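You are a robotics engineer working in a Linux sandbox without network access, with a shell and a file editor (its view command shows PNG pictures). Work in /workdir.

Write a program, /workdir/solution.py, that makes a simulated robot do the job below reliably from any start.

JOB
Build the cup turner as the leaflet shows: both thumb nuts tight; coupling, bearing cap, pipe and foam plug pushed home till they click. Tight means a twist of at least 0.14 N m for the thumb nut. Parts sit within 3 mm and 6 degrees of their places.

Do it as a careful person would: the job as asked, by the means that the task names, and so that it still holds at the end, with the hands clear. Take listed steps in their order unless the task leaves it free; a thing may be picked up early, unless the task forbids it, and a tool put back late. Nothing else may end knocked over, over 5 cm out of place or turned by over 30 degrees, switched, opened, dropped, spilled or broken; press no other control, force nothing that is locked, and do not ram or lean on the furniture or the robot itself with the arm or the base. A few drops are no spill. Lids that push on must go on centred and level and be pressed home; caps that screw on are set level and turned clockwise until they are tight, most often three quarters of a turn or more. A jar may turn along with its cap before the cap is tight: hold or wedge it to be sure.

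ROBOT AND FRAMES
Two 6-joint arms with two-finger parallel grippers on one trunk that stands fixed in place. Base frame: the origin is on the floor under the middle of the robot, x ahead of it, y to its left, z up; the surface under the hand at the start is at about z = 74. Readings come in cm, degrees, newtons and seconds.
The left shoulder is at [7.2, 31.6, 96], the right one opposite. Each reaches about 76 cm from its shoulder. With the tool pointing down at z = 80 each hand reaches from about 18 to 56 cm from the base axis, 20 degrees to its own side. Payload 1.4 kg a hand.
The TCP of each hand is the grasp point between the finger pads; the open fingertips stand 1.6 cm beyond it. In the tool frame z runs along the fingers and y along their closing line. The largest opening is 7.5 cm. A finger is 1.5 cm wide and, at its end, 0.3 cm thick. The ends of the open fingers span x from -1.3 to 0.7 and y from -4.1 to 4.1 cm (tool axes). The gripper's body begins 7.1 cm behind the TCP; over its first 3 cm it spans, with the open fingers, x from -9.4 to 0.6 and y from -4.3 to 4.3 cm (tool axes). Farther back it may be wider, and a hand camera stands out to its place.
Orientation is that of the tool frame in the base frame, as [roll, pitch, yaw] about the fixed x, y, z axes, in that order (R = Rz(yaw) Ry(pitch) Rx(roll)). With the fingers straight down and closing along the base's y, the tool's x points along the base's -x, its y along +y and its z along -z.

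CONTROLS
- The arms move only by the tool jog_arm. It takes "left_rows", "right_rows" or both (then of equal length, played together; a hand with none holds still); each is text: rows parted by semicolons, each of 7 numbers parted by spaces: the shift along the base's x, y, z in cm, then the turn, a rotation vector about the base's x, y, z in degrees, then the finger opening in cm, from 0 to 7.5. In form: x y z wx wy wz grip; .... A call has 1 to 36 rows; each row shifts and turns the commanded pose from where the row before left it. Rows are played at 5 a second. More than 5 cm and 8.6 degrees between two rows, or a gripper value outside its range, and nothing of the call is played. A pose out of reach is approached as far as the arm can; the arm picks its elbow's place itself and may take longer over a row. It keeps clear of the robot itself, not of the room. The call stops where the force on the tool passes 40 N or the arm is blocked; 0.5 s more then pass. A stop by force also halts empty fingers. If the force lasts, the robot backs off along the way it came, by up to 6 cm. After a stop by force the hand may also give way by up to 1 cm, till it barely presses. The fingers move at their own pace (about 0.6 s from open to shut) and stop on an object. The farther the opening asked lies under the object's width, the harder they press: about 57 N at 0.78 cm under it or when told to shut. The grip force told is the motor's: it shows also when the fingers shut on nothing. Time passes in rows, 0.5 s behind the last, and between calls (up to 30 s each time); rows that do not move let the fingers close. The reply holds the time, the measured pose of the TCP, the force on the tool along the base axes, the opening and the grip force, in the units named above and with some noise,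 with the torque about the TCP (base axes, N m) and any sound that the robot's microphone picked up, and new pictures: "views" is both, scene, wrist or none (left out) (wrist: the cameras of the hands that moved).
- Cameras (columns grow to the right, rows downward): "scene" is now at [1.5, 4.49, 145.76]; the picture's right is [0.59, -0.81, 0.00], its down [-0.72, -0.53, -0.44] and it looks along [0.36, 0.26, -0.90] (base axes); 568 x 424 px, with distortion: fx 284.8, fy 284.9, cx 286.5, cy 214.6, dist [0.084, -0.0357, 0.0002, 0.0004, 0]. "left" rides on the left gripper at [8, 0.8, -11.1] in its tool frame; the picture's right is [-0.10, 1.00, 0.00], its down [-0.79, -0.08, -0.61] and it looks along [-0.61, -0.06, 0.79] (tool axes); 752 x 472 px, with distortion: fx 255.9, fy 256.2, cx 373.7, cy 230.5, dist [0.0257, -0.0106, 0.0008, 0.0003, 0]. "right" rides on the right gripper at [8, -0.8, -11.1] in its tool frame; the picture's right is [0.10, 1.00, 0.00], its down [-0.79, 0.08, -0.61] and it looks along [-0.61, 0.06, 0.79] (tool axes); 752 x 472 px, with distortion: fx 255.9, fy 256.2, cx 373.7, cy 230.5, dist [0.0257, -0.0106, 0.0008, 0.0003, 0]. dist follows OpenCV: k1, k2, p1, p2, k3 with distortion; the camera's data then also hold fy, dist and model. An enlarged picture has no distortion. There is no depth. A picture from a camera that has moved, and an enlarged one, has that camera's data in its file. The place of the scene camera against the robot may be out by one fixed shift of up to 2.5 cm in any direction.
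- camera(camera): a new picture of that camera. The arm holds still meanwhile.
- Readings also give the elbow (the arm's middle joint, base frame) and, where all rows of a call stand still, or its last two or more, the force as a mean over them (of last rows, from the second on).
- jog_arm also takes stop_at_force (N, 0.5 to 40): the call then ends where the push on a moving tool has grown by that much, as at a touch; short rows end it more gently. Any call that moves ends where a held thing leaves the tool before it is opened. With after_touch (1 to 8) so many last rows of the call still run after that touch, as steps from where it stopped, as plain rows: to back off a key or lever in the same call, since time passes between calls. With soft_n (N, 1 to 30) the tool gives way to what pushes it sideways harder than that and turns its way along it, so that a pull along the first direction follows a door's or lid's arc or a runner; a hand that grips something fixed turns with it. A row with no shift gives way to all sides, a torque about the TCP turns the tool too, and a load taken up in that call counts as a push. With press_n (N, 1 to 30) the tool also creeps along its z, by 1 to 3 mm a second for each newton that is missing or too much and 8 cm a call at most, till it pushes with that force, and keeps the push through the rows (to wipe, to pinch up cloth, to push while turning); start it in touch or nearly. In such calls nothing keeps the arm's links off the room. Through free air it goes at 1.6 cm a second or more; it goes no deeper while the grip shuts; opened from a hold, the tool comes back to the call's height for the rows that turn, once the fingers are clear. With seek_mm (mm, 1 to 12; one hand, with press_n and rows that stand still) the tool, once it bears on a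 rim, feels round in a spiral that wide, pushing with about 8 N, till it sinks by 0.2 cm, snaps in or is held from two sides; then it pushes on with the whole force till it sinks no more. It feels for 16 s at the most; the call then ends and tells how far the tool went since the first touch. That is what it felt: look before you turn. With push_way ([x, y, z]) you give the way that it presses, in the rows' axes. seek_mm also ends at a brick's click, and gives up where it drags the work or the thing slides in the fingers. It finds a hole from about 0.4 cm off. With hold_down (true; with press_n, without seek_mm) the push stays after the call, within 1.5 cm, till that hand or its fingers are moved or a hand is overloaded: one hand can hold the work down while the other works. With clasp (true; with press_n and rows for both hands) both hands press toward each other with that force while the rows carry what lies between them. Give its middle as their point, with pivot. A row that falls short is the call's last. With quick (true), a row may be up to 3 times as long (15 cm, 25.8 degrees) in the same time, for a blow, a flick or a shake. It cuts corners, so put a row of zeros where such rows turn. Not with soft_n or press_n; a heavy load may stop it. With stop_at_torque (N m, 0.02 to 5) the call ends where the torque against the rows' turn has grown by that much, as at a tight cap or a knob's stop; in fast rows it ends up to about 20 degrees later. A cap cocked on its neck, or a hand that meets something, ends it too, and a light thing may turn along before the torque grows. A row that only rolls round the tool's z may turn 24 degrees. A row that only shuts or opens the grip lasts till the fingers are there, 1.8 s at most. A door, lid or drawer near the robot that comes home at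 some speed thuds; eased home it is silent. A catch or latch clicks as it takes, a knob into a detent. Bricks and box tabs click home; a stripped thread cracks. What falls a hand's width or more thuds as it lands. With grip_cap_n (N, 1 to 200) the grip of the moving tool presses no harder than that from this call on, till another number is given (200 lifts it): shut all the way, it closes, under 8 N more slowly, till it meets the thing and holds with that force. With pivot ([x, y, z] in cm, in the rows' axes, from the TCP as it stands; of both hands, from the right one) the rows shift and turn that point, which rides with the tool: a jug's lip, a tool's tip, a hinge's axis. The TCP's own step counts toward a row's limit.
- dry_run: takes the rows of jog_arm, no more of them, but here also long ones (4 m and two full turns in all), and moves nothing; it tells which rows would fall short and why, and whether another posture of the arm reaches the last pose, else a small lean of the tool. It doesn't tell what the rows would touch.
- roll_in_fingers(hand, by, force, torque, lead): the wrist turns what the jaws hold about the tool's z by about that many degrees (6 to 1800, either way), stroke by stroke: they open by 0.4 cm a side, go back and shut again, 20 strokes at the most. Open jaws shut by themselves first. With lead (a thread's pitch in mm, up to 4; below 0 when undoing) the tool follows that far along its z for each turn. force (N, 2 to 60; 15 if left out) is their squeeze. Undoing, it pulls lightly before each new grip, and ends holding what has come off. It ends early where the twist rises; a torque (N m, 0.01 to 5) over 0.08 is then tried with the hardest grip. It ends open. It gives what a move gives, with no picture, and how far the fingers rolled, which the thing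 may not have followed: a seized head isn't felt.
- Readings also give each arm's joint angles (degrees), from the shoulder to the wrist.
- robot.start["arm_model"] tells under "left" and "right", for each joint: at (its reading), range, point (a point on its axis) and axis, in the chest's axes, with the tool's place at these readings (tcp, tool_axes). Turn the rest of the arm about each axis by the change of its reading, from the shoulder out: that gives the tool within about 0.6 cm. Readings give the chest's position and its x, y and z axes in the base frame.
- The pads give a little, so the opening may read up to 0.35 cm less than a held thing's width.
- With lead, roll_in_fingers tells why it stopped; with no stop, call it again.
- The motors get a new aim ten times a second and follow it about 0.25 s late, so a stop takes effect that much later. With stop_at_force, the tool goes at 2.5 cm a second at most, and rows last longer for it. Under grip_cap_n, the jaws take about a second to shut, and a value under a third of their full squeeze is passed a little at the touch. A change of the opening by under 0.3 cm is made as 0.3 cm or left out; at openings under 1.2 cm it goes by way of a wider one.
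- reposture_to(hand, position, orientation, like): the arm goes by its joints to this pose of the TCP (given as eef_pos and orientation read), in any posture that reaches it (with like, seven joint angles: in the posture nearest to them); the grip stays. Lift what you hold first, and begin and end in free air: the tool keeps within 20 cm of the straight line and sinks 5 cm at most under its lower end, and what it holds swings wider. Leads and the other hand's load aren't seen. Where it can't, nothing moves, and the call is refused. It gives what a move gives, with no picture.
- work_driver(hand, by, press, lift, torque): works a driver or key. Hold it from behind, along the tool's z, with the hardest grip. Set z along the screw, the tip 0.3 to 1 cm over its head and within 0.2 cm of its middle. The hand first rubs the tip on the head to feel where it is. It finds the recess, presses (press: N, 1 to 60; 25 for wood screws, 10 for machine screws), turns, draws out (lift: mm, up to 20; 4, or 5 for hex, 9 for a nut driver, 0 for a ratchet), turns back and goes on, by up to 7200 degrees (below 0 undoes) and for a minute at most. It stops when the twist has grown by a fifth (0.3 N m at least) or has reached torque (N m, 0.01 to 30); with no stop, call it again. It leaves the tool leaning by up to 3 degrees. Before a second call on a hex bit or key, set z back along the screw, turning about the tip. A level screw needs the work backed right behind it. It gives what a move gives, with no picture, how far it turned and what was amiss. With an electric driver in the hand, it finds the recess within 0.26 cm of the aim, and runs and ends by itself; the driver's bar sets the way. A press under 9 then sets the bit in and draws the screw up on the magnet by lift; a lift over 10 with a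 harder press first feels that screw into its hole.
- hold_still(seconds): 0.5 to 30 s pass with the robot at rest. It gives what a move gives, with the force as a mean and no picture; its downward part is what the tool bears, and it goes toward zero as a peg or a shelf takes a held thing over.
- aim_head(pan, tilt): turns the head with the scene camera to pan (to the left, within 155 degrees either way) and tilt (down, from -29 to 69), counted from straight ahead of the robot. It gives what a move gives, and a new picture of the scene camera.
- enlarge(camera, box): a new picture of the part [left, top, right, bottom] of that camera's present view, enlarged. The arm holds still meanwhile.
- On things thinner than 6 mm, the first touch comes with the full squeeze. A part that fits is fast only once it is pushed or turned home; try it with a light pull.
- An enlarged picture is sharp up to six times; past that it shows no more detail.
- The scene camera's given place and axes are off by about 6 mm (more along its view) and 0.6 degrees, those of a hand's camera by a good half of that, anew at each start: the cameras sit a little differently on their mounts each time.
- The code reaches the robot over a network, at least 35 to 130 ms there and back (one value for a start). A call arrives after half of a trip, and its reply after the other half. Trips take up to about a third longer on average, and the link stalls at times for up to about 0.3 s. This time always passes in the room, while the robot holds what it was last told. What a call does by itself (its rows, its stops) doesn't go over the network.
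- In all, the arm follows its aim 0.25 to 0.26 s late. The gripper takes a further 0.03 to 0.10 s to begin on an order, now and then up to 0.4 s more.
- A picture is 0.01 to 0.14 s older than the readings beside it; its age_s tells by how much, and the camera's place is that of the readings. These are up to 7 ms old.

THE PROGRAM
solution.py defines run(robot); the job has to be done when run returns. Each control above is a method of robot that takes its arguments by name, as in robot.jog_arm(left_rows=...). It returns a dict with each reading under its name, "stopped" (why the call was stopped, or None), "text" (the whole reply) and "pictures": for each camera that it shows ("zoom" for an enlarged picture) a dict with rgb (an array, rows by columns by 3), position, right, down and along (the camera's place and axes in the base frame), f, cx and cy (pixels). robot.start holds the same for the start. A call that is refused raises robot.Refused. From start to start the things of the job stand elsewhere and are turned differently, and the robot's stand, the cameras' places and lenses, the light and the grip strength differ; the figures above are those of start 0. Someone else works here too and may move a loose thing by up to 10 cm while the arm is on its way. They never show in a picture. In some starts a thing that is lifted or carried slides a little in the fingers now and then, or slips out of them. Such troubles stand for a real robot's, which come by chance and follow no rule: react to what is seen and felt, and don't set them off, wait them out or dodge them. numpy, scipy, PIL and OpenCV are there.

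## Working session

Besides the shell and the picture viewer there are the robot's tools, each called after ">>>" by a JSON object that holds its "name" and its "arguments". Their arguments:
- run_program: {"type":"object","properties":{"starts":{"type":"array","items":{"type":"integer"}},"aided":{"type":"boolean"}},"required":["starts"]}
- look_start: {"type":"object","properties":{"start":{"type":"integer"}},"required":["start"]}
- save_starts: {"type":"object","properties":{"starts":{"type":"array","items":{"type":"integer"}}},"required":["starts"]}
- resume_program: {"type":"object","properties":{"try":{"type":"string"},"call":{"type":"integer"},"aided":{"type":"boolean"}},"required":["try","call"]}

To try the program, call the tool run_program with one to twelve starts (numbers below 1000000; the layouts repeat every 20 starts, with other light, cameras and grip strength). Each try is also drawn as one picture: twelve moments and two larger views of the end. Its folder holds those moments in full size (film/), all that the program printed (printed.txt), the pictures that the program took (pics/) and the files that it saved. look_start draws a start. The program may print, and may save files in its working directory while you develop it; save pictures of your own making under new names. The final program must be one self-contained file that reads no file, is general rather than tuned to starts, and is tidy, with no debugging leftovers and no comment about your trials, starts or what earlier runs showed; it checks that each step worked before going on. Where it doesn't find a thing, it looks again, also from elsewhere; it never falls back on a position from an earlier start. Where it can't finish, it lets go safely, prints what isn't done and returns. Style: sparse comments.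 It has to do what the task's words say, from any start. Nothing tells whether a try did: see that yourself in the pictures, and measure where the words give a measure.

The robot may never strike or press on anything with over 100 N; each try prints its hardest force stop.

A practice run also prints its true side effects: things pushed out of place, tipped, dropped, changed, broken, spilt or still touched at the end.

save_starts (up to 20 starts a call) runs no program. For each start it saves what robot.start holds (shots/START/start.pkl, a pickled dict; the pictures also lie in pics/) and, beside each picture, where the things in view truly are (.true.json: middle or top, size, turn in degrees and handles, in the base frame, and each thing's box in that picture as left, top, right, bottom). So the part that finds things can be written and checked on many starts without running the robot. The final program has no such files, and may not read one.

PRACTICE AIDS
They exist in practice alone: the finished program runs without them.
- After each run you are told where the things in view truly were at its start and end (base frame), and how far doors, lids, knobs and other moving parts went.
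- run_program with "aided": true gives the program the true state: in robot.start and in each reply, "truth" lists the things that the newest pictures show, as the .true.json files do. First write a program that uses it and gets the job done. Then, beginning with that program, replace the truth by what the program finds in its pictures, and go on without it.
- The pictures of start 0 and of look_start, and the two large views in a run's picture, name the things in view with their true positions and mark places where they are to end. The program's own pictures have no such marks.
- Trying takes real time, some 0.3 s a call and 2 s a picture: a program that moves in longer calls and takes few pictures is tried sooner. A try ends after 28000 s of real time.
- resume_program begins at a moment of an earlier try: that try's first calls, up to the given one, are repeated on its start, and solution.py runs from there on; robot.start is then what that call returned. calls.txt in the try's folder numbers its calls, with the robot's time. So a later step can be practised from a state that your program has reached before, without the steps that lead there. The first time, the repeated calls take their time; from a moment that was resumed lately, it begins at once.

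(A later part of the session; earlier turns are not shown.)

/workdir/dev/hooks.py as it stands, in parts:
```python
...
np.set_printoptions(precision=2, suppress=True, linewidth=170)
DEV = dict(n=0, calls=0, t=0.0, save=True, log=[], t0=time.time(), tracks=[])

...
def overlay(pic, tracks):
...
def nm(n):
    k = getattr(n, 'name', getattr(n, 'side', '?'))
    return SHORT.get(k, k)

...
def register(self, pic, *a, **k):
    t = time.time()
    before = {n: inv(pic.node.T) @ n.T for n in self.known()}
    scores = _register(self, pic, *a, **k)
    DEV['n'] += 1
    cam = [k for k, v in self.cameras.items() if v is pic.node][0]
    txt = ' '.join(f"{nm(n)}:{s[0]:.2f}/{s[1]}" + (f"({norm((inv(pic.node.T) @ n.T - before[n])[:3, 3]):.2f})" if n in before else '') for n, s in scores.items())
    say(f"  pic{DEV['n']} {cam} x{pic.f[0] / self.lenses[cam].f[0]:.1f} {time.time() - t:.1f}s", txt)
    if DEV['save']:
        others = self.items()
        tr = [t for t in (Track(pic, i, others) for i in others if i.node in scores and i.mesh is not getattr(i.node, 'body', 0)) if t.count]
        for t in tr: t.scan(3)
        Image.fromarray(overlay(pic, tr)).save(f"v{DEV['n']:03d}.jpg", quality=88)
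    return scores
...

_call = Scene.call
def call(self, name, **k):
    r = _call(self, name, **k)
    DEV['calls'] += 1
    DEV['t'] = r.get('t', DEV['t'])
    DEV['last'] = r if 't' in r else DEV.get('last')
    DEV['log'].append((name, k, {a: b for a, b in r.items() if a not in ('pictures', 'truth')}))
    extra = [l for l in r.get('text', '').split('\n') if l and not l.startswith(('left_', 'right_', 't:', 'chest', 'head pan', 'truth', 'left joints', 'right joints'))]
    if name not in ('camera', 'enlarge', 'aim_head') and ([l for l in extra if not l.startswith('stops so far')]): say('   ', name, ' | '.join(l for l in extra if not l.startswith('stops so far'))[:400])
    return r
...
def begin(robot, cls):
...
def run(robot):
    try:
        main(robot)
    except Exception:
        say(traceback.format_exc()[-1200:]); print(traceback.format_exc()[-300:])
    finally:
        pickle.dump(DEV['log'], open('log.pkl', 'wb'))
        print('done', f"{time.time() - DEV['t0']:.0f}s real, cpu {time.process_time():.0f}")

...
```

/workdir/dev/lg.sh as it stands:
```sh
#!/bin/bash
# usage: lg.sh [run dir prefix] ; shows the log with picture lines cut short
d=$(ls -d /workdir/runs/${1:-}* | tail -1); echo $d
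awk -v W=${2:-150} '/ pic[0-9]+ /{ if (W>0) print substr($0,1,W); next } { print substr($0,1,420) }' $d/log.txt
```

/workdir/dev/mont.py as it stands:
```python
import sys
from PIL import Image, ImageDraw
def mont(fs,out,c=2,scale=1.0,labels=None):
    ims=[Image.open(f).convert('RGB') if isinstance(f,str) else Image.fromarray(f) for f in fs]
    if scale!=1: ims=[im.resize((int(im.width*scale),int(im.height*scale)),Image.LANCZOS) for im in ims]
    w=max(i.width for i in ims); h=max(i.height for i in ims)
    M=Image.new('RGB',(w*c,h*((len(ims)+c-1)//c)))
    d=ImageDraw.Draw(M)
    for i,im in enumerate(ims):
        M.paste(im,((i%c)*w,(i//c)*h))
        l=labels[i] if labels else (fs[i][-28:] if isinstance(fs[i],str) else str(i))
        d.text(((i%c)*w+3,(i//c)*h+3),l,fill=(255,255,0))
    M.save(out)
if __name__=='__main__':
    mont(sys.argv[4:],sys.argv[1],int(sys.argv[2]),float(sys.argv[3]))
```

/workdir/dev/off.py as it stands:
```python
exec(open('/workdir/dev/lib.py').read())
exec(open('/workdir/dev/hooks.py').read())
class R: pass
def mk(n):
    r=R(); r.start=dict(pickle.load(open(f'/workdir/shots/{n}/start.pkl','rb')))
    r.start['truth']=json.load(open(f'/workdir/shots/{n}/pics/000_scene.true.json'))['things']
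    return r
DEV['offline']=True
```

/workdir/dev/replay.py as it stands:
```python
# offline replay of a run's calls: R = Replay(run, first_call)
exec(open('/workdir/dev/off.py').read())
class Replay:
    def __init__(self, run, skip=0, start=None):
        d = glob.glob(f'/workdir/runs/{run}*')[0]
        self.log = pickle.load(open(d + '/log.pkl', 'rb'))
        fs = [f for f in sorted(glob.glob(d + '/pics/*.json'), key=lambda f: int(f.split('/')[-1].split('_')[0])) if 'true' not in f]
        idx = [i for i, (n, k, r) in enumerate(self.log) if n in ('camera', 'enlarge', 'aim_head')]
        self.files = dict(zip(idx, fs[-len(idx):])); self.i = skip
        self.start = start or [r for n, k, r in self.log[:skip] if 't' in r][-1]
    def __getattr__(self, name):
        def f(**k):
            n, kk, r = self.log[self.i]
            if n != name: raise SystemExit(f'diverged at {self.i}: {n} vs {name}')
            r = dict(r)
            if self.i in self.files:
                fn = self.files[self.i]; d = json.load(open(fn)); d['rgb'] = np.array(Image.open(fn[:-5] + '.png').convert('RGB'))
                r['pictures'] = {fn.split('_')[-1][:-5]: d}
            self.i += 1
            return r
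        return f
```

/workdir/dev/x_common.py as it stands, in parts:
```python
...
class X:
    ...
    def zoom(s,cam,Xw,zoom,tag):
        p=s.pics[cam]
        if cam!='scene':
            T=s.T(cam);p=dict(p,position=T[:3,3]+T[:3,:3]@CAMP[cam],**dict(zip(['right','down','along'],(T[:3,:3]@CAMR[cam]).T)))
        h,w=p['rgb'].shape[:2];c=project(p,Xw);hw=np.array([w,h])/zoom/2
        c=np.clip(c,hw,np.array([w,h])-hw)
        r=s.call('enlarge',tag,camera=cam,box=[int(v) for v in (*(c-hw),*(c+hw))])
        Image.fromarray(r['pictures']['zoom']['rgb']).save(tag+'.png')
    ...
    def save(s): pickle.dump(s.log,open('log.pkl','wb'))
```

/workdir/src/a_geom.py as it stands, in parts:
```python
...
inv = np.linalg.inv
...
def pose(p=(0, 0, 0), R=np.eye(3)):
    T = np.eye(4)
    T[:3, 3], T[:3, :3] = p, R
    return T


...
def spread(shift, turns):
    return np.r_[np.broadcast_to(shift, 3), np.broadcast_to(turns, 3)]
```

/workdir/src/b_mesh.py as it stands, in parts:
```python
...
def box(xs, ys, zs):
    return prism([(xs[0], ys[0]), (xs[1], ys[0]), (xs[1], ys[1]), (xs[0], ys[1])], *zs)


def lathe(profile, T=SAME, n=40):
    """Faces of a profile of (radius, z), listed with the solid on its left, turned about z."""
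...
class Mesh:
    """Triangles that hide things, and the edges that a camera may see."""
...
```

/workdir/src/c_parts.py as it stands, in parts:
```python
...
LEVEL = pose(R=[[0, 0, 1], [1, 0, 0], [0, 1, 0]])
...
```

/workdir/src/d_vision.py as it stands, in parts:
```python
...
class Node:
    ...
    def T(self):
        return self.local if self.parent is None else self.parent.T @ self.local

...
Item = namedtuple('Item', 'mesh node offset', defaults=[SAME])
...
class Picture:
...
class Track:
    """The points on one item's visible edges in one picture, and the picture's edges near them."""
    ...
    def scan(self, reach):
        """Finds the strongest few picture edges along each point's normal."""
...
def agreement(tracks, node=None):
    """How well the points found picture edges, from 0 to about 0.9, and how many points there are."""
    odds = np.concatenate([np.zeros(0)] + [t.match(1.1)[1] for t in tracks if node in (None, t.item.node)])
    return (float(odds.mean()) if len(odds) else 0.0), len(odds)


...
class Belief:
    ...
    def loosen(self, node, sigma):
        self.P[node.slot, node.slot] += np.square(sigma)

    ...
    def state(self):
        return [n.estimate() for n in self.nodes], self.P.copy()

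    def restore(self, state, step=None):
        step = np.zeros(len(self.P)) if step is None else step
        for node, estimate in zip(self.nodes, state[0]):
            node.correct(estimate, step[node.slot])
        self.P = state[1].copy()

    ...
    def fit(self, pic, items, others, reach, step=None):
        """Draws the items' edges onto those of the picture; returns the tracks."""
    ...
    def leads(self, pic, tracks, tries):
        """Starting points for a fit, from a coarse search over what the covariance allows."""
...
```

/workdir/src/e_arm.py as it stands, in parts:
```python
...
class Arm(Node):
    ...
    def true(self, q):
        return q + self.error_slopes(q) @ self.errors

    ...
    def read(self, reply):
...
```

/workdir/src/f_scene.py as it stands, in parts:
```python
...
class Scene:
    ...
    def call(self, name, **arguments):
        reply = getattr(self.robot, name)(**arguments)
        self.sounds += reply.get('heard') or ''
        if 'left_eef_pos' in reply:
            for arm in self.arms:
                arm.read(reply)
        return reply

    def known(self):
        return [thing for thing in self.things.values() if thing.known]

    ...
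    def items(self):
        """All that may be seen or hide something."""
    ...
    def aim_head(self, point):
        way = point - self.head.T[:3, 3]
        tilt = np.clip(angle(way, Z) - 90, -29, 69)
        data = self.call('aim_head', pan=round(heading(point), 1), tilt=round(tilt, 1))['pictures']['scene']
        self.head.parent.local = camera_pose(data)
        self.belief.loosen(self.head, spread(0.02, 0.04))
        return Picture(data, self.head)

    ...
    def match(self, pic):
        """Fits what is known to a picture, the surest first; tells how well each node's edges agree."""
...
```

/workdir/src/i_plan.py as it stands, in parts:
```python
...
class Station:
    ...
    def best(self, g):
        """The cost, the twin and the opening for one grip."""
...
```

```bash
cd /workdir; dev/lg.sh 023 0 | cut -c1-400; dev/lg.sh 022 0 | cut -c1-400 | head -30; python dev/mont.py /tmp/m.png 2 1 runs/029_start0/v070.jpg runs/029_start0/v071.jpg runs/029_start0/v072.jpg runs/029_start0/v073.jpg
```

```text
/workdir/runs/023_start0
[293 0s] resumed [ 0.    0.05  0.05 -0.1   0.    0.  ]
[293 0s] resumed [ 0.    0.01 -0.05  0.04  0.    0.  ]
[294 0s] [-0.13  0.01  0.04  0.   -4.28 -0.21]
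[294 0s] brace 6.31 [-0.02  0.34 -0.94] [-0.01 -0.94 -0.34] [0.16 9.59 5.22 5.81 0.83 0.04]
[300 657s] ((base (32.40 30.00 75.00) -90.00 0) (upright (32.30 41.90 81.40) -90.00 4) (motor (32.30 41.30 83.70) -90.00 86) (coupling (32.30 37.80 83.80) -120.00 89))
[301 658s] 3 [ 0.16  0.38  0.3   0.36 -0.38  0.09] [0.8 3.5 3.5] [-0.08  0.4   2.76 -0.19 -0.04  0.04]
[302 660s] 10 [-0.02  0.32  0.11  0.46 -0.2   0.07] [ 0.  -0.6  8.8] [-0.11  3.62  2.69  2.44  0.39 -0.12]
[303 662s] 20 [-0.13  0.23 -0.1   0.06  0.07  0.18] [ 1.7  2.7 18.6] [-0.08  7.    5.24  4.22  0.85 -0.05]
[304 664s] 28 [-0.27 -0.14 -0.48 -0.64  0.53  0.16] [ 0.8  0.2 25.2] [ 0.05 10.02  6.26  5.93  1.23  0.01]
[304 664s] CHECKPOINT held
[306 666s] 4 1.07 [ 0.11  0.09 -0.08  0.91 -0.23 -0.27] [ 1.4 -3.6  0.3] [-0.8  0.  25.7] ((base (32.40 30.00 75.00) -90.00 0) (upright (32.30 42.00 81.40) -90.00 5) (motor (32.30 41.40 83.70) -90.00 85) (coupling (32.30 38.00 84.00) -96.00 84))
[308 669s] 6 0.84 [ 0.13  0.22 -0.03  1.   -0.11 -0.18] [ 0.6 -4.5 -0.2] [-0.8 -0.8 26.2] ((base (32.40 30.00 75.00) -90.00 0) (upright (32.30 42.00 81.40) -90.00 5) (motor (32.30 41.50 83.70) -90.00 85) (coupling (32.30 38.30 84.00) -98.00 84))
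[310 672s] 8 0.50 [ 0.16  0.17  0.04  1.1  -0.19  0.04] [-0.9 -7.5  2. ] [-0.1 -1.1 24.8] ((base (32.40 30.00 75.00) -90.00 0) (upright (32.30 42.10 81.40) -90.00 6) (motor (32.30 41.60 83.70) -90.00 84) (coupling (32.30 38.50 84.00) -97.00 84))
[312 674s] 10 0.22 [ 0.17  0.12  0.09  0.99 -0.17 -0.16] [ 0.4 -9.6  5.6] [-0.3 -0.2 25.3] ((base (32.40 30.00 75.00) -90.00 0) (upright (32.30 42.20 81.40) -90.00 7) (motor (32.30 41.80 83.70) -90.00 83) (coupling (32.30 38.70 84.10) -98.00 84))
[314 677s] 12 -0.02 [ 0.22  0.11  0.15  0.89 -0.25 -0.04] [  0.  -12.6   5. ] [-0.2  0.4 24.8] ((base (32.40 30.00 75.00) -90.00 0) (upright (32.40 42.30 81.40) -90.00 8) (motor (32.40 41.80 83.70) -91.00 83) (coupling (32.30 38.90 84.10) -97.00 84))
[316 680s] 14 -0.22 [ 0.24  0.1   0.21  0.99 -0.23 -0.13] [ -1.6 -15.4   5.4] [-0.2  0.4 25.5] ((base (32.40 30.00 75.00) -90.00 0) (upright (32.40 42.40 81.50) -90.00 8) (motor (32.40 41.90 83.80) -93.00 82) (coupling (32.40 39.00 84.10) -97.00 84))
[317 681s]     jog_arm heard: snap
[318 682s] 16 -0.41 [ 0.31  0.37  0.26  1.49 -0.49  0.01] [  0.5 -15.4   6.8] [-0.1  0.7 25.5] ((base (32.40 30.00 75.00) -90.00 0) (upright (32.40 42.40 81.50) -90.00 8) (motor (32.40 42.00 83.80) -94.00 82) (coupling (32.40 39.50 84.10) -96.00 85))
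[320 685s] 18 -0.88 [ 0.36  0.16  0.37  1.18 -0.76 -0.14] [ -0.9 -19.4   7.9] [-1.4  0.1 25.1] ((base (32.40 30.10 75.00) -90.00 0) (upright (32.40 42.50 81.60) -90.00 10) (motor (32.50 42.20 83.90) -95.00 80) (coupling (32.50 39.60 84.20) -93.00 84))
[322 687s] 20 -1.13 [ 0.43  0.14  0.5   0.98 -0.85  0.08] [ -1.8 -19.3  10.3] [-0.7  0.5 26.4] ((base (32.40 30.10 75.00) -90.00 0) (upright (32.50 42.70 81.60) -90.00 11) (motor (32.50 42.40 83.90) -96.00 79) (coupling (32.50 39.80 84.30) -92.00 84))
[324 690s] 22 -1.36 [ 0.48  0.21  0.6   1.18 -1.03  0.21] [ -0.1 -20.3  13.5] [-0.6  1.2 24.9] ((base (32.40 30.10 75.00) -90.00 0) (upright (32.50 42.90 81.70) -90.00 12) (motor (32.60 42.60 84.00) -96.00 78) (coupling (32.50 40.10 84.40) -90.00 84))
[326 693s] 24 -1.67 [ 0.49  0.24  0.77  0.89 -1.31  0.77] [ -1.5 -22.3  12.8] [-0.1 -0.3 25.2] ((base (32.40 30.10 75.00) -90.00 0) (upright (32.50 43.10 81.70) -90.00 14) (motor (32.50 42.90 84.10) -95.00 76) (coupling (32.50 40.40 84.50) -88.00 84))
[331 699s] [ 1.5 -2.7  4.2] ((base (32.40 30.10 75.00) -90.00 0) (upright (32.50 42.80 81.90) -90.00 11) (motor (32.50 42.50 84.30) -95.00 79) (coupling (32.50 40.00 84.70) -88.00 82))
[337 706s] [ 1.4 -0.8  0.1] ((base (32.40 30.10 75.00) -90.00 0) (upright (32.30 42.00 81.40) -90.00 4) (motor (32.30 41.40 83.70) -88.00 86) (coupling (32.30 38.80 83.80) -41.00 89))
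[337 706s] CHECKPOINT coupling pressed
/workdir/runs/022_start0
[293 0s] resumed [ 0.    0.05  0.05 -0.1   0.    0.  ]
[293 0s] resumed [ 0.    0.01 -0.05  0.04  0.    0.  ]
[295 642s] ((base (32.40 30.00 75.00) -90.00 0) (upright (32.30 41.90 81.40) -90.00 4) (motor (32.30 41.30 83.70) -90.00 86) (coupling (32.30 37.80 83.80) -121.00 89))
[297 645s] 4 [ 0.02  0.09  0.02  0.1  -0.09  0.  ] [-0.8 -3.9  0.7] ((base (32.40 30.00 75.00) -90.00 0) (upright (32.30 41.90 81.40) -90.00 4) (motor (32.30 41.30 83.70) -90.00 86) (coupling (32.30 37.90 83.80) -121.00 89))
[299 648s] 5.50 [ 0.01  0.65  0.01  1.4  -0.05  0.18] [-1.4 -3.8 -1.8] ((base (32.40 30.60 75.00) -90.00 0) (upright (32.30 42.60 81.40) -90.00 5) (motor (32.30 42.00 83.70) -90.00 85) (coupling (32.30 38.50 83.80) -170.00 90))
[301 651s] 7 [ 0.07  1.83  0.    2.79 -0.15  0.47] [ 0.4 -2.7 -3.7] ((base (32.40 31.90 75.00) -90.00 0) (upright (32.30 43.80 81.40) -90.00 4) (motor (32.30 43.30 83.70) -90.00 86) (coupling (32.30 39.70 83.80) 124.00 91))
[304 653s] [-0.    1.58 -0.12  1.99 -0.17  0.48] [-2.4 -1.8  0. ] ((base (32.40 31.90 75.00) -90.00 0) (upright (32.30 43.70 81.40) -90.00 3) (motor (32.30 43.10 83.60) -90.00 87) (coupling (32.30 39.50 83.70) 134.00 91))
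[308 659s] [ 0.03  1.58 -0.1   1.99 -0.17  0.48] [ 0.5 -0.1  0. ] ((base (32.40 31.90 75.00) -90.00 0) (upright (32.30 43.40 81.30) -90.00 0) (motor (32.30 42.60 83.60) -155.00 90) (coupling (32.20 40.70 77.40) 90.00 90))
```

View /tmp/m.png

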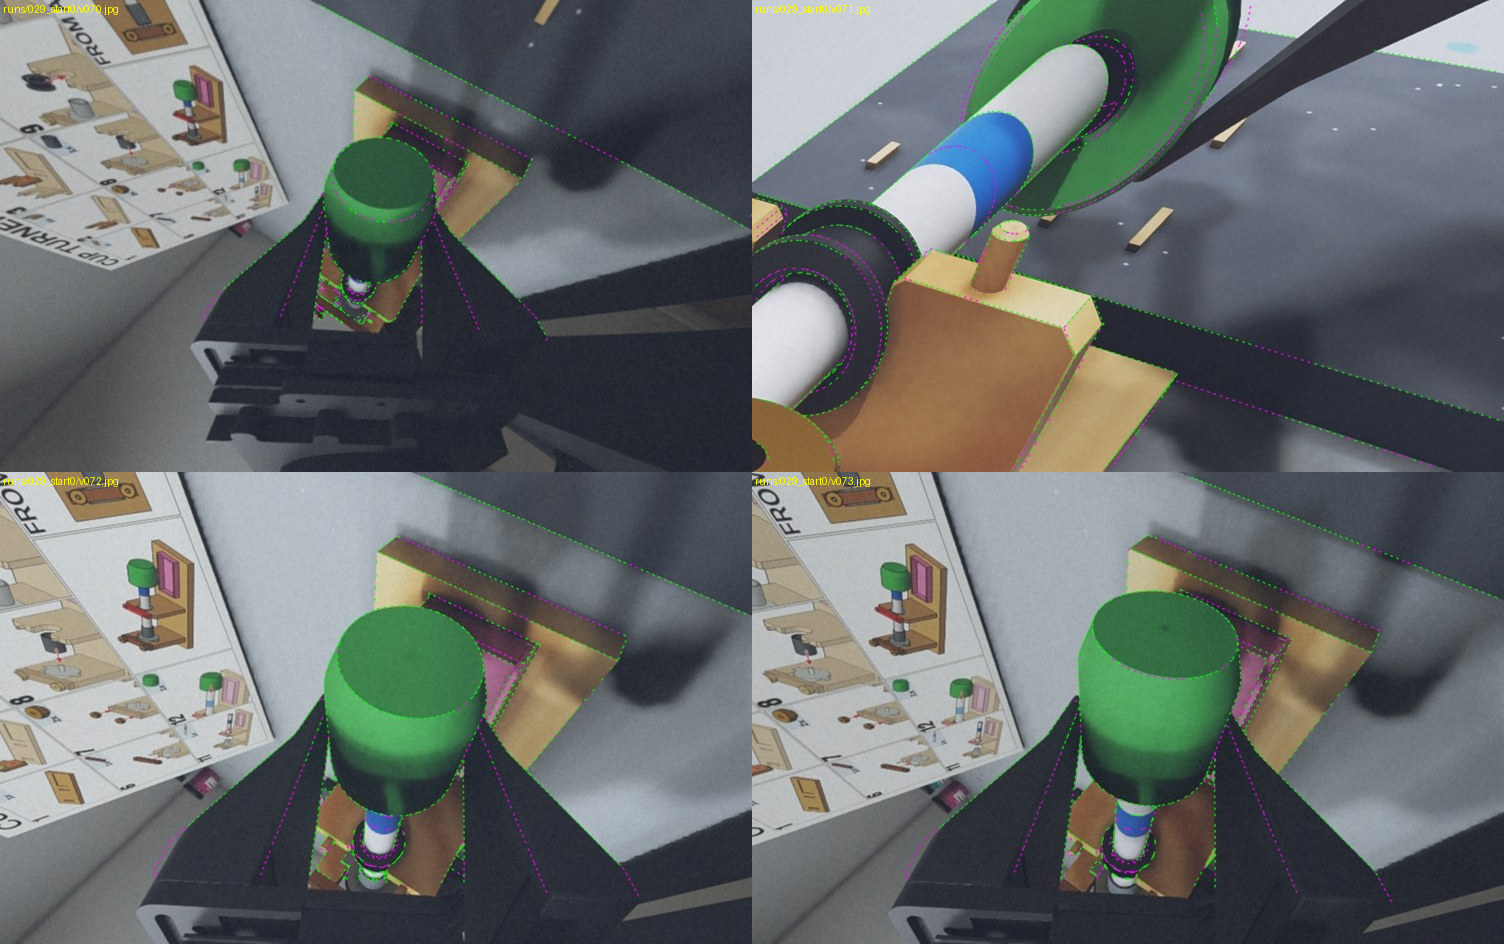

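```bash
cd /workdir; cat /tmp/r1.py 2>/dev/null | head -20; cat dev/lib.py; cat > /tmp/r2.py <<'E'
exec(open('/workdir/dev/replay.py').read())
import os; os.makedirs('/tmp/w',exist_ok=True); os.chdir('/tmp/w')
RESUME=('029_start0',440)
rp=Replay('029_start0',19)
s=begin(rp,Pusher); T=s.things; p=T['foam plug']; R=s.right
DEV['save']=False
pics=[]
while rp.i<24:
    n,k,r=rp.log[rp.i]
    if n=='aim_head': s.aim_head(T['bush'].T[:3,3]); continue
    r=s.call(n,**k)
    if n in('camera','enlarge'):
        pics.append(Picture(list(r['pictures'].values())[0], s.cameras[k['camera']]))
print(len(pics))
G=inv(p.local)[:3,:3]
st=s.belief.state()
ax=X; cl=G[:,1]; th=np.cross(ax,cl)
B=np.c_[ax,cl,th]
for sx,sy,sz in [(1,.917,1),(1,.917,1.02),(1,.917,1.04),(1.02,.917,1.02),(1,.9,1),(1,.94,1),(1,.94,1.03),(1.04,.917,1.04),(1.02,.917,1)]:
    s.belief.restore(st); s.belief.loosen(p,spread(0.15,3))
    p.item=Item(p.shape.mesh,p,pose(R=B@np.diag([sx,sy,sz])@B.T))
    sc=[s.match(q).get(p) for q in pics]
    print((sx,sy,sz),[(round(a,2),b) for a,b in sc], p.local[:3,3], p.local[:3,0])
E
python /tmp/r2.py
```

```text
exec(open('/workdir/dev/replay.py').read())
os.chdir('/tmp')
RESUME=('021_start0',275)
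rb=Replay('021',275-184)
s=begin(rb,Screwer); T=s.things
reg=Scene.register
def hook(self,pic,*a,**k):
    if DEV['n']==46:
        st=self.belief.state(); arm=self.left
        for label,f in (('camera shift',lambda: self.belief.loosen(arm.camera,spread(0.3,0))),('upright tilt',lambda: self.belief.loosen(T['motor upright'],(0.05,0,0,0,1.5,0)))):
            c0=arm.camera.T; u0=T['motor upright'].T; f(); reg(self,pic); print(label,gap(c0,arm.camera.T),gap(u0,T['motor upright'].T)); self.belief.restore(st)
        raise SystemExit
    return reg(self,pic,*a,**k)
Scene.register=hook
SEATS['coupling'] = SEATS['coupling']._replace(proud=0.6)
s.fit(T['coupling'])
import sys,glob,pickle,time,json
sys.path.insert(0,'/workdir/dev')
for _f in sorted(glob.glob('/workdir/src/*.py')): exec(compile(open(_f).read(),_f,'exec'))
from mont import mont
np.set_printoptions(precision=2,suppress=True,linewidth=170)
[440 0s] resumed [0. 0. 0. 0. 0. 0.]
[440 0s] resumed [0. 0. 0. 0. 0. 0.]
2
(1, 0.917, 1) [(0.63, 93), (0.25, 247)] [0.23 0.01 0.72] [ 0.97  0.   -0.25]
(1, 0.917, 1.02) [(0.49, 97), (0.23, 247)] [ 0.22 -0.    0.58] [ 0.94  0.01 -0.35]
(1, 0.917, 1.04) [(0.41, 104), (0.15, 225)] [ 0.34 -0.04  0.15] [ 0.86 -0.02 -0.5 ]
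(1.02, 0.917, 1.02) [(0.48, 97), (0.22, 243)] [0.18 0.   0.62] [ 0.93  0.   -0.36]
(1, 0.9, 1) [(0.5, 96), (0.24, 242)] [ 0.3  -0.02  0.44] [ 0.94  0.   -0.35]
(1, 0.94, 1) [(0.45, 98), (0.21, 241)] [0.22 0.01 0.57] [ 0.93  0.01 -0.35]
(1, 0.94, 1.03) [(0.49, 98), (0.22, 246)] [0.15 0.02 0.72] [ 0.94  0.   -0.35]
(1.04, 0.917, 1.04) [(0.44, 97), (0.18, 229)] [0.12 0.   0.71] [ 0.93  0.01 -0.36]
(1.02, 0.917, 1) [(0.52, 96), (0.25, 245)] [0.18 0.   0.66] [ 0.95  0.   -0.32]
```

```bash
cd /workdir; ls runs/029_start0/pics | grep png | head -20; python - <<'E'
from PIL import Image
import glob
fs=sorted(glob.glob('/workdir/runs/029_start0/pics/*zoom.png'))
print(fs)
a=Image.open(fs[1]).crop((150,0,550,250)).resize((1200,750),Image.BICUBIC)
b=Image.open('/workdir/runs/029_start0/v071.jpg').crop((150,0,550,250)).resize((1200,750),Image.BICUBIC)
m=Image.new('RGB',(1200,1500)); m.paste(a,(0,0)); m.paste(b,(0,750)); m.save('/tmp/m.png')
E
```

```text
486_right.png
488_zoom.png
494_right.png
497_right.png
499_left.png
501_right.png
503_scene.png
505_right.png
506_zoom.png
509_right.png
512_right.png
514_zoom.png
516_right.png
518_zoom.png
520_right.png
522_zoom.png
524_right.png
526_zoom.png
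528_right.png
530_zoom.png
['/workdir/runs/029_start0/pics/488_zoom.png', '/workdir/runs/029_start0/pics/506_zoom.png', '/workdir/runs/029_start0/pics/514_zoom.png', '/workdir/runs/029_start0/pics/518_zoom.png', '/workdir/runs/029_start0/pics/522_zoom.png', '/workdir/runs/029_start0/pics/526_zoom.png', '/workdir/runs/029_start0/pics/530_zoom.png', '/workdir/runs/029_start0/pics/534_zoom.png']
```

View /tmp/m.png

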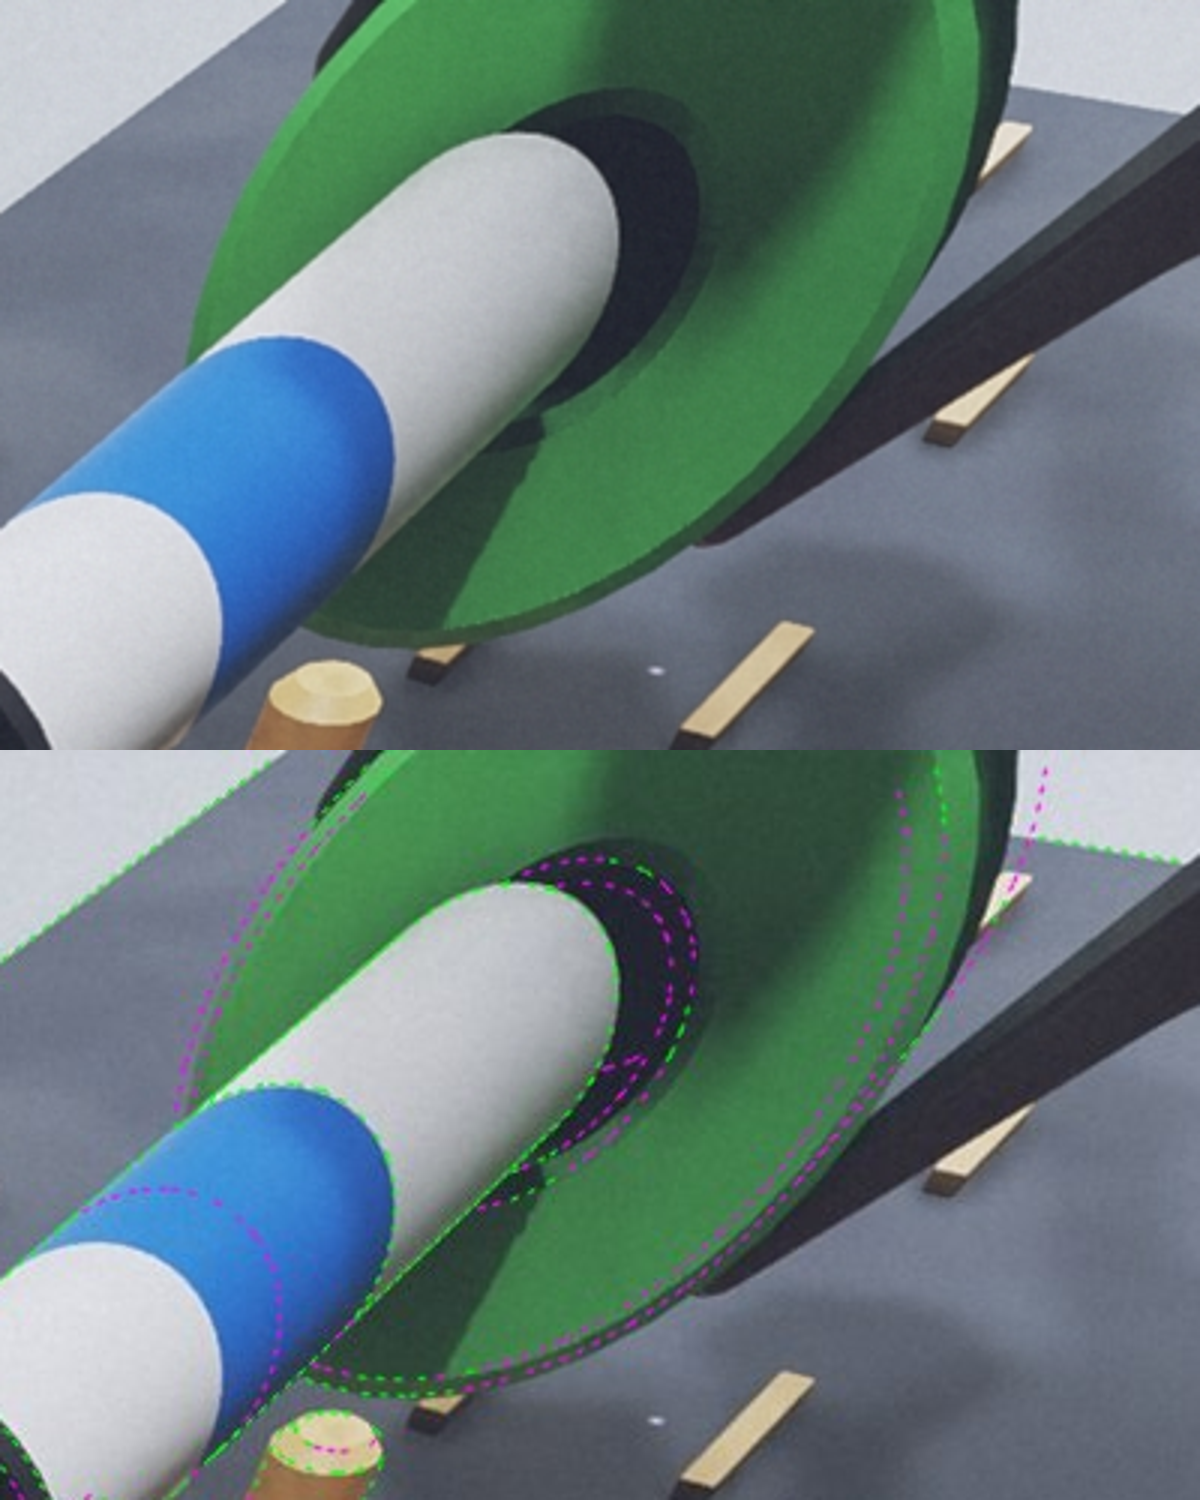

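```bash
cd /workdir; python - <<'E'
p='dev/hooks.py'; s=open(p).read()
s=s.replace("""    if DEV['save']:
        others""","""    DEV['views'].append(dict(n=DEV['n'], shot=getattr(pic, 'shot', None), cam=cam, T=pic.node.T, things={t.name: t.T for t in self.known()}, offsets={t.name: t.item.offset for t in self.known()}, q=[a.true(a.q) for a in self.arms], opening=[a.opening for a in self.arms], scores={nm(n): v for n, v in scores.items()}))
    if DEV['save']:
        others""")
s=s.replace("tracks=[])","views=[], shots=0)")
s=s.replace("    DEV['calls'] += 1\n","    DEV['calls'] += 1\n    DEV['shots'] += name in ('camera', 'enlarge', 'aim_head')\n")
s=s.replace("_call = Scene.call","""_pinit = Picture.__init__
def pinit(self, *a):
    _pinit(self, *a); self.shot = DEV['shots']
Picture.__init__ = pinit

_call = Scene.call""")
s=s.replace("        pickle.dump(DEV['log'], open('log.pkl', 'wb'))\n","        pickle.dump(DEV['log'], open('log.pkl', 'wb')); pickle.dump((DEV['views'], DEV['shots']), open('views.pkl', 'wb'))\n")
open(p,'w').write(s)
E
cat > /tmp/r2.py <<'E'
exec(open('/workdir/dev/replay.py').read())
import os; os.makedirs('/tmp/w',exist_ok=True); os.chdir('/tmp/w')
RESUME=('029_start0',440)
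rp=Replay('029_start0',19)
s=begin(rp,Pusher); T=s.things; p=T['foam plug']; R=s.right
DEV['save']=False
pics=[]
while rp.i<24:
    n,k,r=rp.log[rp.i]
    if n=='aim_head': s.aim_head(T['bush'].T[:3,3]); continue
    r=s.call(n,**k)
    if n in('camera','enlarge'):
        pics.append(Picture(list(r['pictures'].values())[0], s.cameras[k['camera']]))
        s.register(pics[-1])
pic=pics[-1]
s.belief.loosen(p,spread(0.15,3))
st=s.belief.state(); off=p.item.offset
def foam(hole=1.09,hc=0.2,oc=0.2,R=2.9):
    profile = [(0, 1), (hole, 1), (hole, -2.8+hc), (hole+hc, -2.8), (R-oc, -2.8), (R, -2.8+oc), (R, 1.6), (2.4, 2.8),(0, 2.8)]
    return Mesh(lathe(profile, LEVEL))
def ev(m,save=None):
    p.item=Item(m,p,off); best=(0,)
    o=s.items()
    tr=[Track(pic,p.item,o)]
    s.belief.restore(st)
    for step in [None]+s.belief.leads(pic,tr,30):
        s.belief.restore(st)
        f=s.belief.fit(pic,[p.item],o,10,step); a=agreement(f)[0]
        if a>best[0]: best=(a,p.local,overlay(pic,f))
    if save: Image.fromarray(best[2]).save(save)
    return round(best[0],3),best[1][:3,3],best[1][:3,0]
for k in (dict(),dict(oc=0.1),dict(oc=0.1,hc=0.15),dict(oc=0.1,hc=0.15,hole=1.12),dict(oc=0.1,hc=0.15,hole=1.16),dict(oc=0.1,hc=0.15,hole=1.2),dict(oc=0.1,hc=0.1,hole=1.15),dict(oc=0.1,hc=0.2,hole=1.15),dict(oc=0.15,hc=0.15,hole=1.12)):
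    print(k,ev(foam(**k)))
ev(foam(oc=0.1,hc=0.15,hole=1.12),'/tmp/a.png')
pp=T['pipe']
for b0 in np.arange(2.4,3.8,0.1):
    m=Mesh(lathe([(1.02,b0),(1.075,b0),(1.075,b0+0.3),(1.02,b0+0.3)],LEVEL,28)); it=Item(m,pp); t=Track(pic,it,s.items()); t.scan(3); print(round(b0,2),agreement([t]))
E
python /tmp/r2.py
```

```text
[440 0s] resumed [0. 0. 0. 0. 0. 0.]
[440 0s] resumed [0. 0. 0. 0. 0. 0.]
[443 913s]   pic70 right x1.0 1.2s base:0.43/110(0.33) PB:0.62/79(0.17) MU:0.50/12(0.39) PU:0.54/47(0.33) tray:0.46/23(0.28) motor:0.39/24(0.36) bar:0.46/21(0.34) n1:0.38/13(0.35) bush:0.40/45(0.30) R:0.47/120 foam:0.33/103(0.04)
[444 913s]   pic71 left x3.4 3.4s base:0.64/66(0.11) PB:0.64/209(0.11) PU:0.51/200(0.10) bush:0.43/243(0.08) n2:0.66/33(0.24) pipe:0.65/173(0.24) foam:0.35/249(0.08)
{} (0.337, array([1.29, 0.26, 0.76]), array([ 0.98, -0.07, -0.19]))
{'oc': 0.1} (0.252, array([-0.45,  0.08,  0.58]), array([ 0.89, -0.07, -0.45]))
{'oc': 0.1, 'hc': 0.15} (0.259, array([-0.41,  0.09,  0.59]), array([ 0.9 , -0.07, -0.43]))
{'oc': 0.1, 'hc': 0.15, 'hole': 1.12} (0.258, array([-0.41,  0.09,  0.59]), array([ 0.9 , -0.07, -0.44]))
{'oc': 0.1, 'hc': 0.15, 'hole': 1.16} (0.209, array([-0.48,  0.07,  0.59]), array([ 0.89, -0.06, -0.45]))
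{'oc': 0.1, 'hc': 0.15, 'hole': 1.2} (0.214, array([-0.38,  0.07,  0.58]), array([ 0.88, -0.07, -0.46]))
{'oc': 0.1, 'hc': 0.1, 'hole': 1.15} (0.231, array([0.95, 0.14, 0.14]), array([ 0.92, -0.13, -0.38]))
{'oc': 0.1, 'hc': 0.2, 'hole': 1.15} (0.221, array([-0.46,  0.08,  0.57]), array([ 0.88, -0.07, -0.47]))
{'oc': 0.15, 'hc': 0.15, 'hole': 1.12} (0.241, array([-0.42,  0.09,  0.61]), array([ 0.9 , -0.06, -0.43]))
2.4 (0.36128322763773535, 54)
2.5 (0.2884624271553713, 55)
2.6 (0.2343683105506539, 55)
2.7 (0.3539229546447376, 55)
2.8 (0.2393286504939975, 55)
2.9 (0.18728221613965682, 55)
3.0 (0.14916528530874607, 55)
3.1 (0.12832057836468977, 55)
3.2 (0.14045218343847055, 55)
3.3 (0.13387499281089288, 56)
3.4 (0.13221043564219295, 57)
3.5 (0.1558456847993466, 56)
3.6 (0.15534477109308592, 56)
3.7 (0.1423300465160896, 56)
```

View /tmp/a.png

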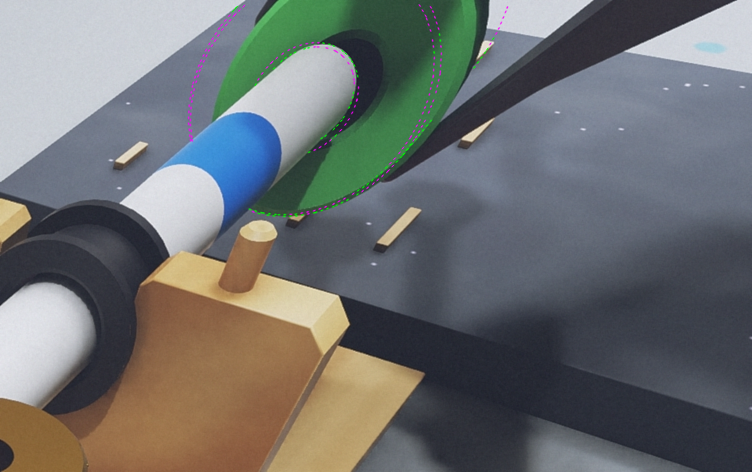

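```bash
cd /workdir; python - <<'E'
s=open('/tmp/r2.py').read()
s=s.replace("pics=[]\n","G=inv(p.local)[:3,:3]; p.item=Item(p.shape.mesh,p,pose(R=G@np.diag([1,.917,1])@G.T))\npics=[]\n")
s=s.replace("spread(0.15,3)","spread(0.2,1.5)").replace("tr,30","tr,60")
s=s[:s.index("pp=T['pipe']")]+"""
pp=T['pipe']
for b0 in np.arange(2.2,6.2,0.1):
    m=Mesh(box((20,20.1),(0,.1),(0,.1)),rings=[(np.array([b0,0,0]),-X,1.08)]); it=Item(m,pp); t=Track(pic,it,s.items()); t.scan(3); print(round(b0,2),'%.2f'%agreement([t])[0],end='; ')
"""
open('/tmp/r2.py','w').write(s)
E
python /tmp/r2.py
```

```text
[440 0s] resumed [0. 0. 0. 0. 0. 0.]
[440 0s] resumed [0. 0. 0. 0. 0. 0.]
[443 913s]   pic70 right x1.0 0.8s base:0.42/115(0.34) PB:0.62/79(0.18) MU:0.50/12(0.39) PU:0.52/49(0.33) tray:0.48/28(0.28) motor:0.40/23(0.36) bar:0.46/21(0.34) n1:0.38/13(0.35) bush:0.41/45(0.30) R:0.47/127 foam:0.46/96(0.09)
[444 913s]   pic71 left x3.4 2.1s base:0.65/67(0.11) PB:0.65/211(0.11) PU:0.51/197(0.10) bush:0.42/237(0.08) foam:0.36/249(0.08) n2:0.66/32(0.25) pipe:0.65/174(0.25)
{} (0.588, array([0.12, 0.58, 0.71]), array([ 0.98,  0.  , -0.22]))
{'oc': 0.1} (0.138, array([ 0.29, -0.83,  0.54]), array([ 0.93,  0.  , -0.36]))
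{'oc': 0.1, 'hc': 0.15} (0.325, array([0.06, 0.42, 0.5 ]), array([ 0.96, -0.05, -0.28]))
{'oc': 0.1, 'hc': 0.15, 'hole': 1.12} (0.099, array([0.25, 1.35, 0.52]), array([ 0.94,  0.01, -0.35]))
{'oc': 0.1, 'hc': 0.15, 'hole': 1.16} (0.073, array([ 0.31, -0.26,  0.17]), array([ 0.94,  0.03, -0.34]))
{'oc': 0.1, 'hc': 0.15, 'hole': 1.2} (0.122, array([ 0.31, -0.69, -0.19]), array([ 0.94,  0.01, -0.34]))
{'oc': 0.1, 'hc': 0.1, 'hole': 1.15} (0.122, array([-0.01,  2.14,  2.92]), array([ 0.92, -0.09, -0.39]))
{'oc': 0.1, 'hc': 0.2, 'hole': 1.15} (0.124, array([ 0.27, -0.56,  0.22]), array([ 0.94,  0.04, -0.34]))
{'oc': 0.15, 'hc': 0.15, 'hole': 1.12} (0.155, array([0.2 , 0.27, 1.02]), array([ 0.92, -0.03, -0.4 ]))
2.2 0.15; 2.3 0.18; 2.4 0.18; 2.5 0.21; 2.6 0.27; 2.7 0.65; 2.8 0.46; 2.9 0.23; 3.0 0.16; 3.1 0.13; 3.2 0.12; 3.3 0.15; 3.4 0.14; 3.5 0.16; 3.6 0.17; 3.7 0.16; 3.8 0.15; 3.9 0.15; 4.0 0.14; 4.1 0.13; 4.2 0.14; 4.3 0.14; 4.4 0.16; 4.5 0.14; 4.6 0.13; 4.7 0.13; 4.8 0.16; 4.9 0.19; 5.0 0.20; 5.1 0.17; 5.2 0.15; 5.3 0.13; 5.4 0.16; 5.5 0.22; 5.6 0.43; 5.7 0.63; 5.8 0.33; 5.9 0.22; 6.0 0.19; 6.1 0.17; 
```

View /tmp/a.png

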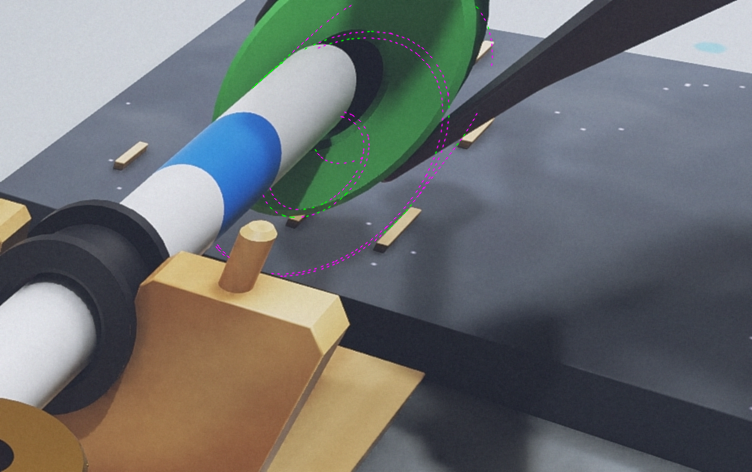

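```bash
cd /workdir; python - <<'E'
s=open('/tmp/r2.py').read()
s=s.replace("    tr=[Track(pic,p.item,o)]\n    s.belief.restore(st)\n","    s.belief.restore(st)\n    tr=[Track(pic,p.item,o)]\n")
s=s[:s.index("pp=T['pipe']")]
open('/tmp/r2.py','w').write(s)
E
python /tmp/r2.py
```

```text
[440 0s] resumed [0. 0. 0. 0. 0. 0.]
[440 0s] resumed [0. 0. 0. 0. 0. 0.]
[443 913s]   pic70 right x1.0 0.8s base:0.42/115(0.34) PB:0.62/79(0.18) MU:0.50/12(0.39) PU:0.52/49(0.33) tray:0.48/28(0.28) motor:0.40/23(0.36) bar:0.46/21(0.34) n1:0.38/13(0.35) bush:0.41/45(0.30) R:0.47/127 foam:0.46/96(0.09)
[444 913s]   pic71 left x3.4 1.9s base:0.65/67(0.11) PB:0.65/211(0.11) PU:0.51/197(0.10) bush:0.42/237(0.08) foam:0.36/249(0.08) n2:0.66/32(0.25) pipe:0.65/174(0.25)
{} (0.588, array([0.12, 0.58, 0.71]), array([ 0.98,  0.  , -0.22]))
{'oc': 0.1} (0.316, array([0.1 , 0.57, 0.54]), array([ 0.95, -0.  , -0.33]))
{'oc': 0.1, 'hc': 0.15} (0.327, array([-0.03,  0.53,  0.44]), array([ 0.95, -0.02, -0.31]))
{'oc': 0.1, 'hc': 0.15, 'hole': 1.12} (0.347, array([-0.09,  0.54,  0.47]), array([ 0.95, -0.01, -0.31]))
{'oc': 0.1, 'hc': 0.15, 'hole': 1.16} (0.327, array([-0.03,  0.53,  0.46]), array([ 0.95, -0.01, -0.33]))
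{'oc': 0.1, 'hc': 0.15, 'hole': 1.2} (0.305, array([0.05, 0.61, 0.59]), array([ 0.96,  0.02, -0.29]))
{'oc': 0.1, 'hc': 0.1, 'hole': 1.15} (0.326, array([0.1 , 0.55, 0.44]), array([ 0.94,  0.01, -0.33]))
{'oc': 0.1, 'hc': 0.2, 'hole': 1.15} (0.348, array([0.02, 0.54, 0.43]), array([ 0.94, -0.01, -0.34]))
{'oc': 0.15, 'hc': 0.15, 'hole': 1.12} (0.408, array([0.1 , 0.62, 0.57]), array([ 0.96,  0.02, -0.27]))
```

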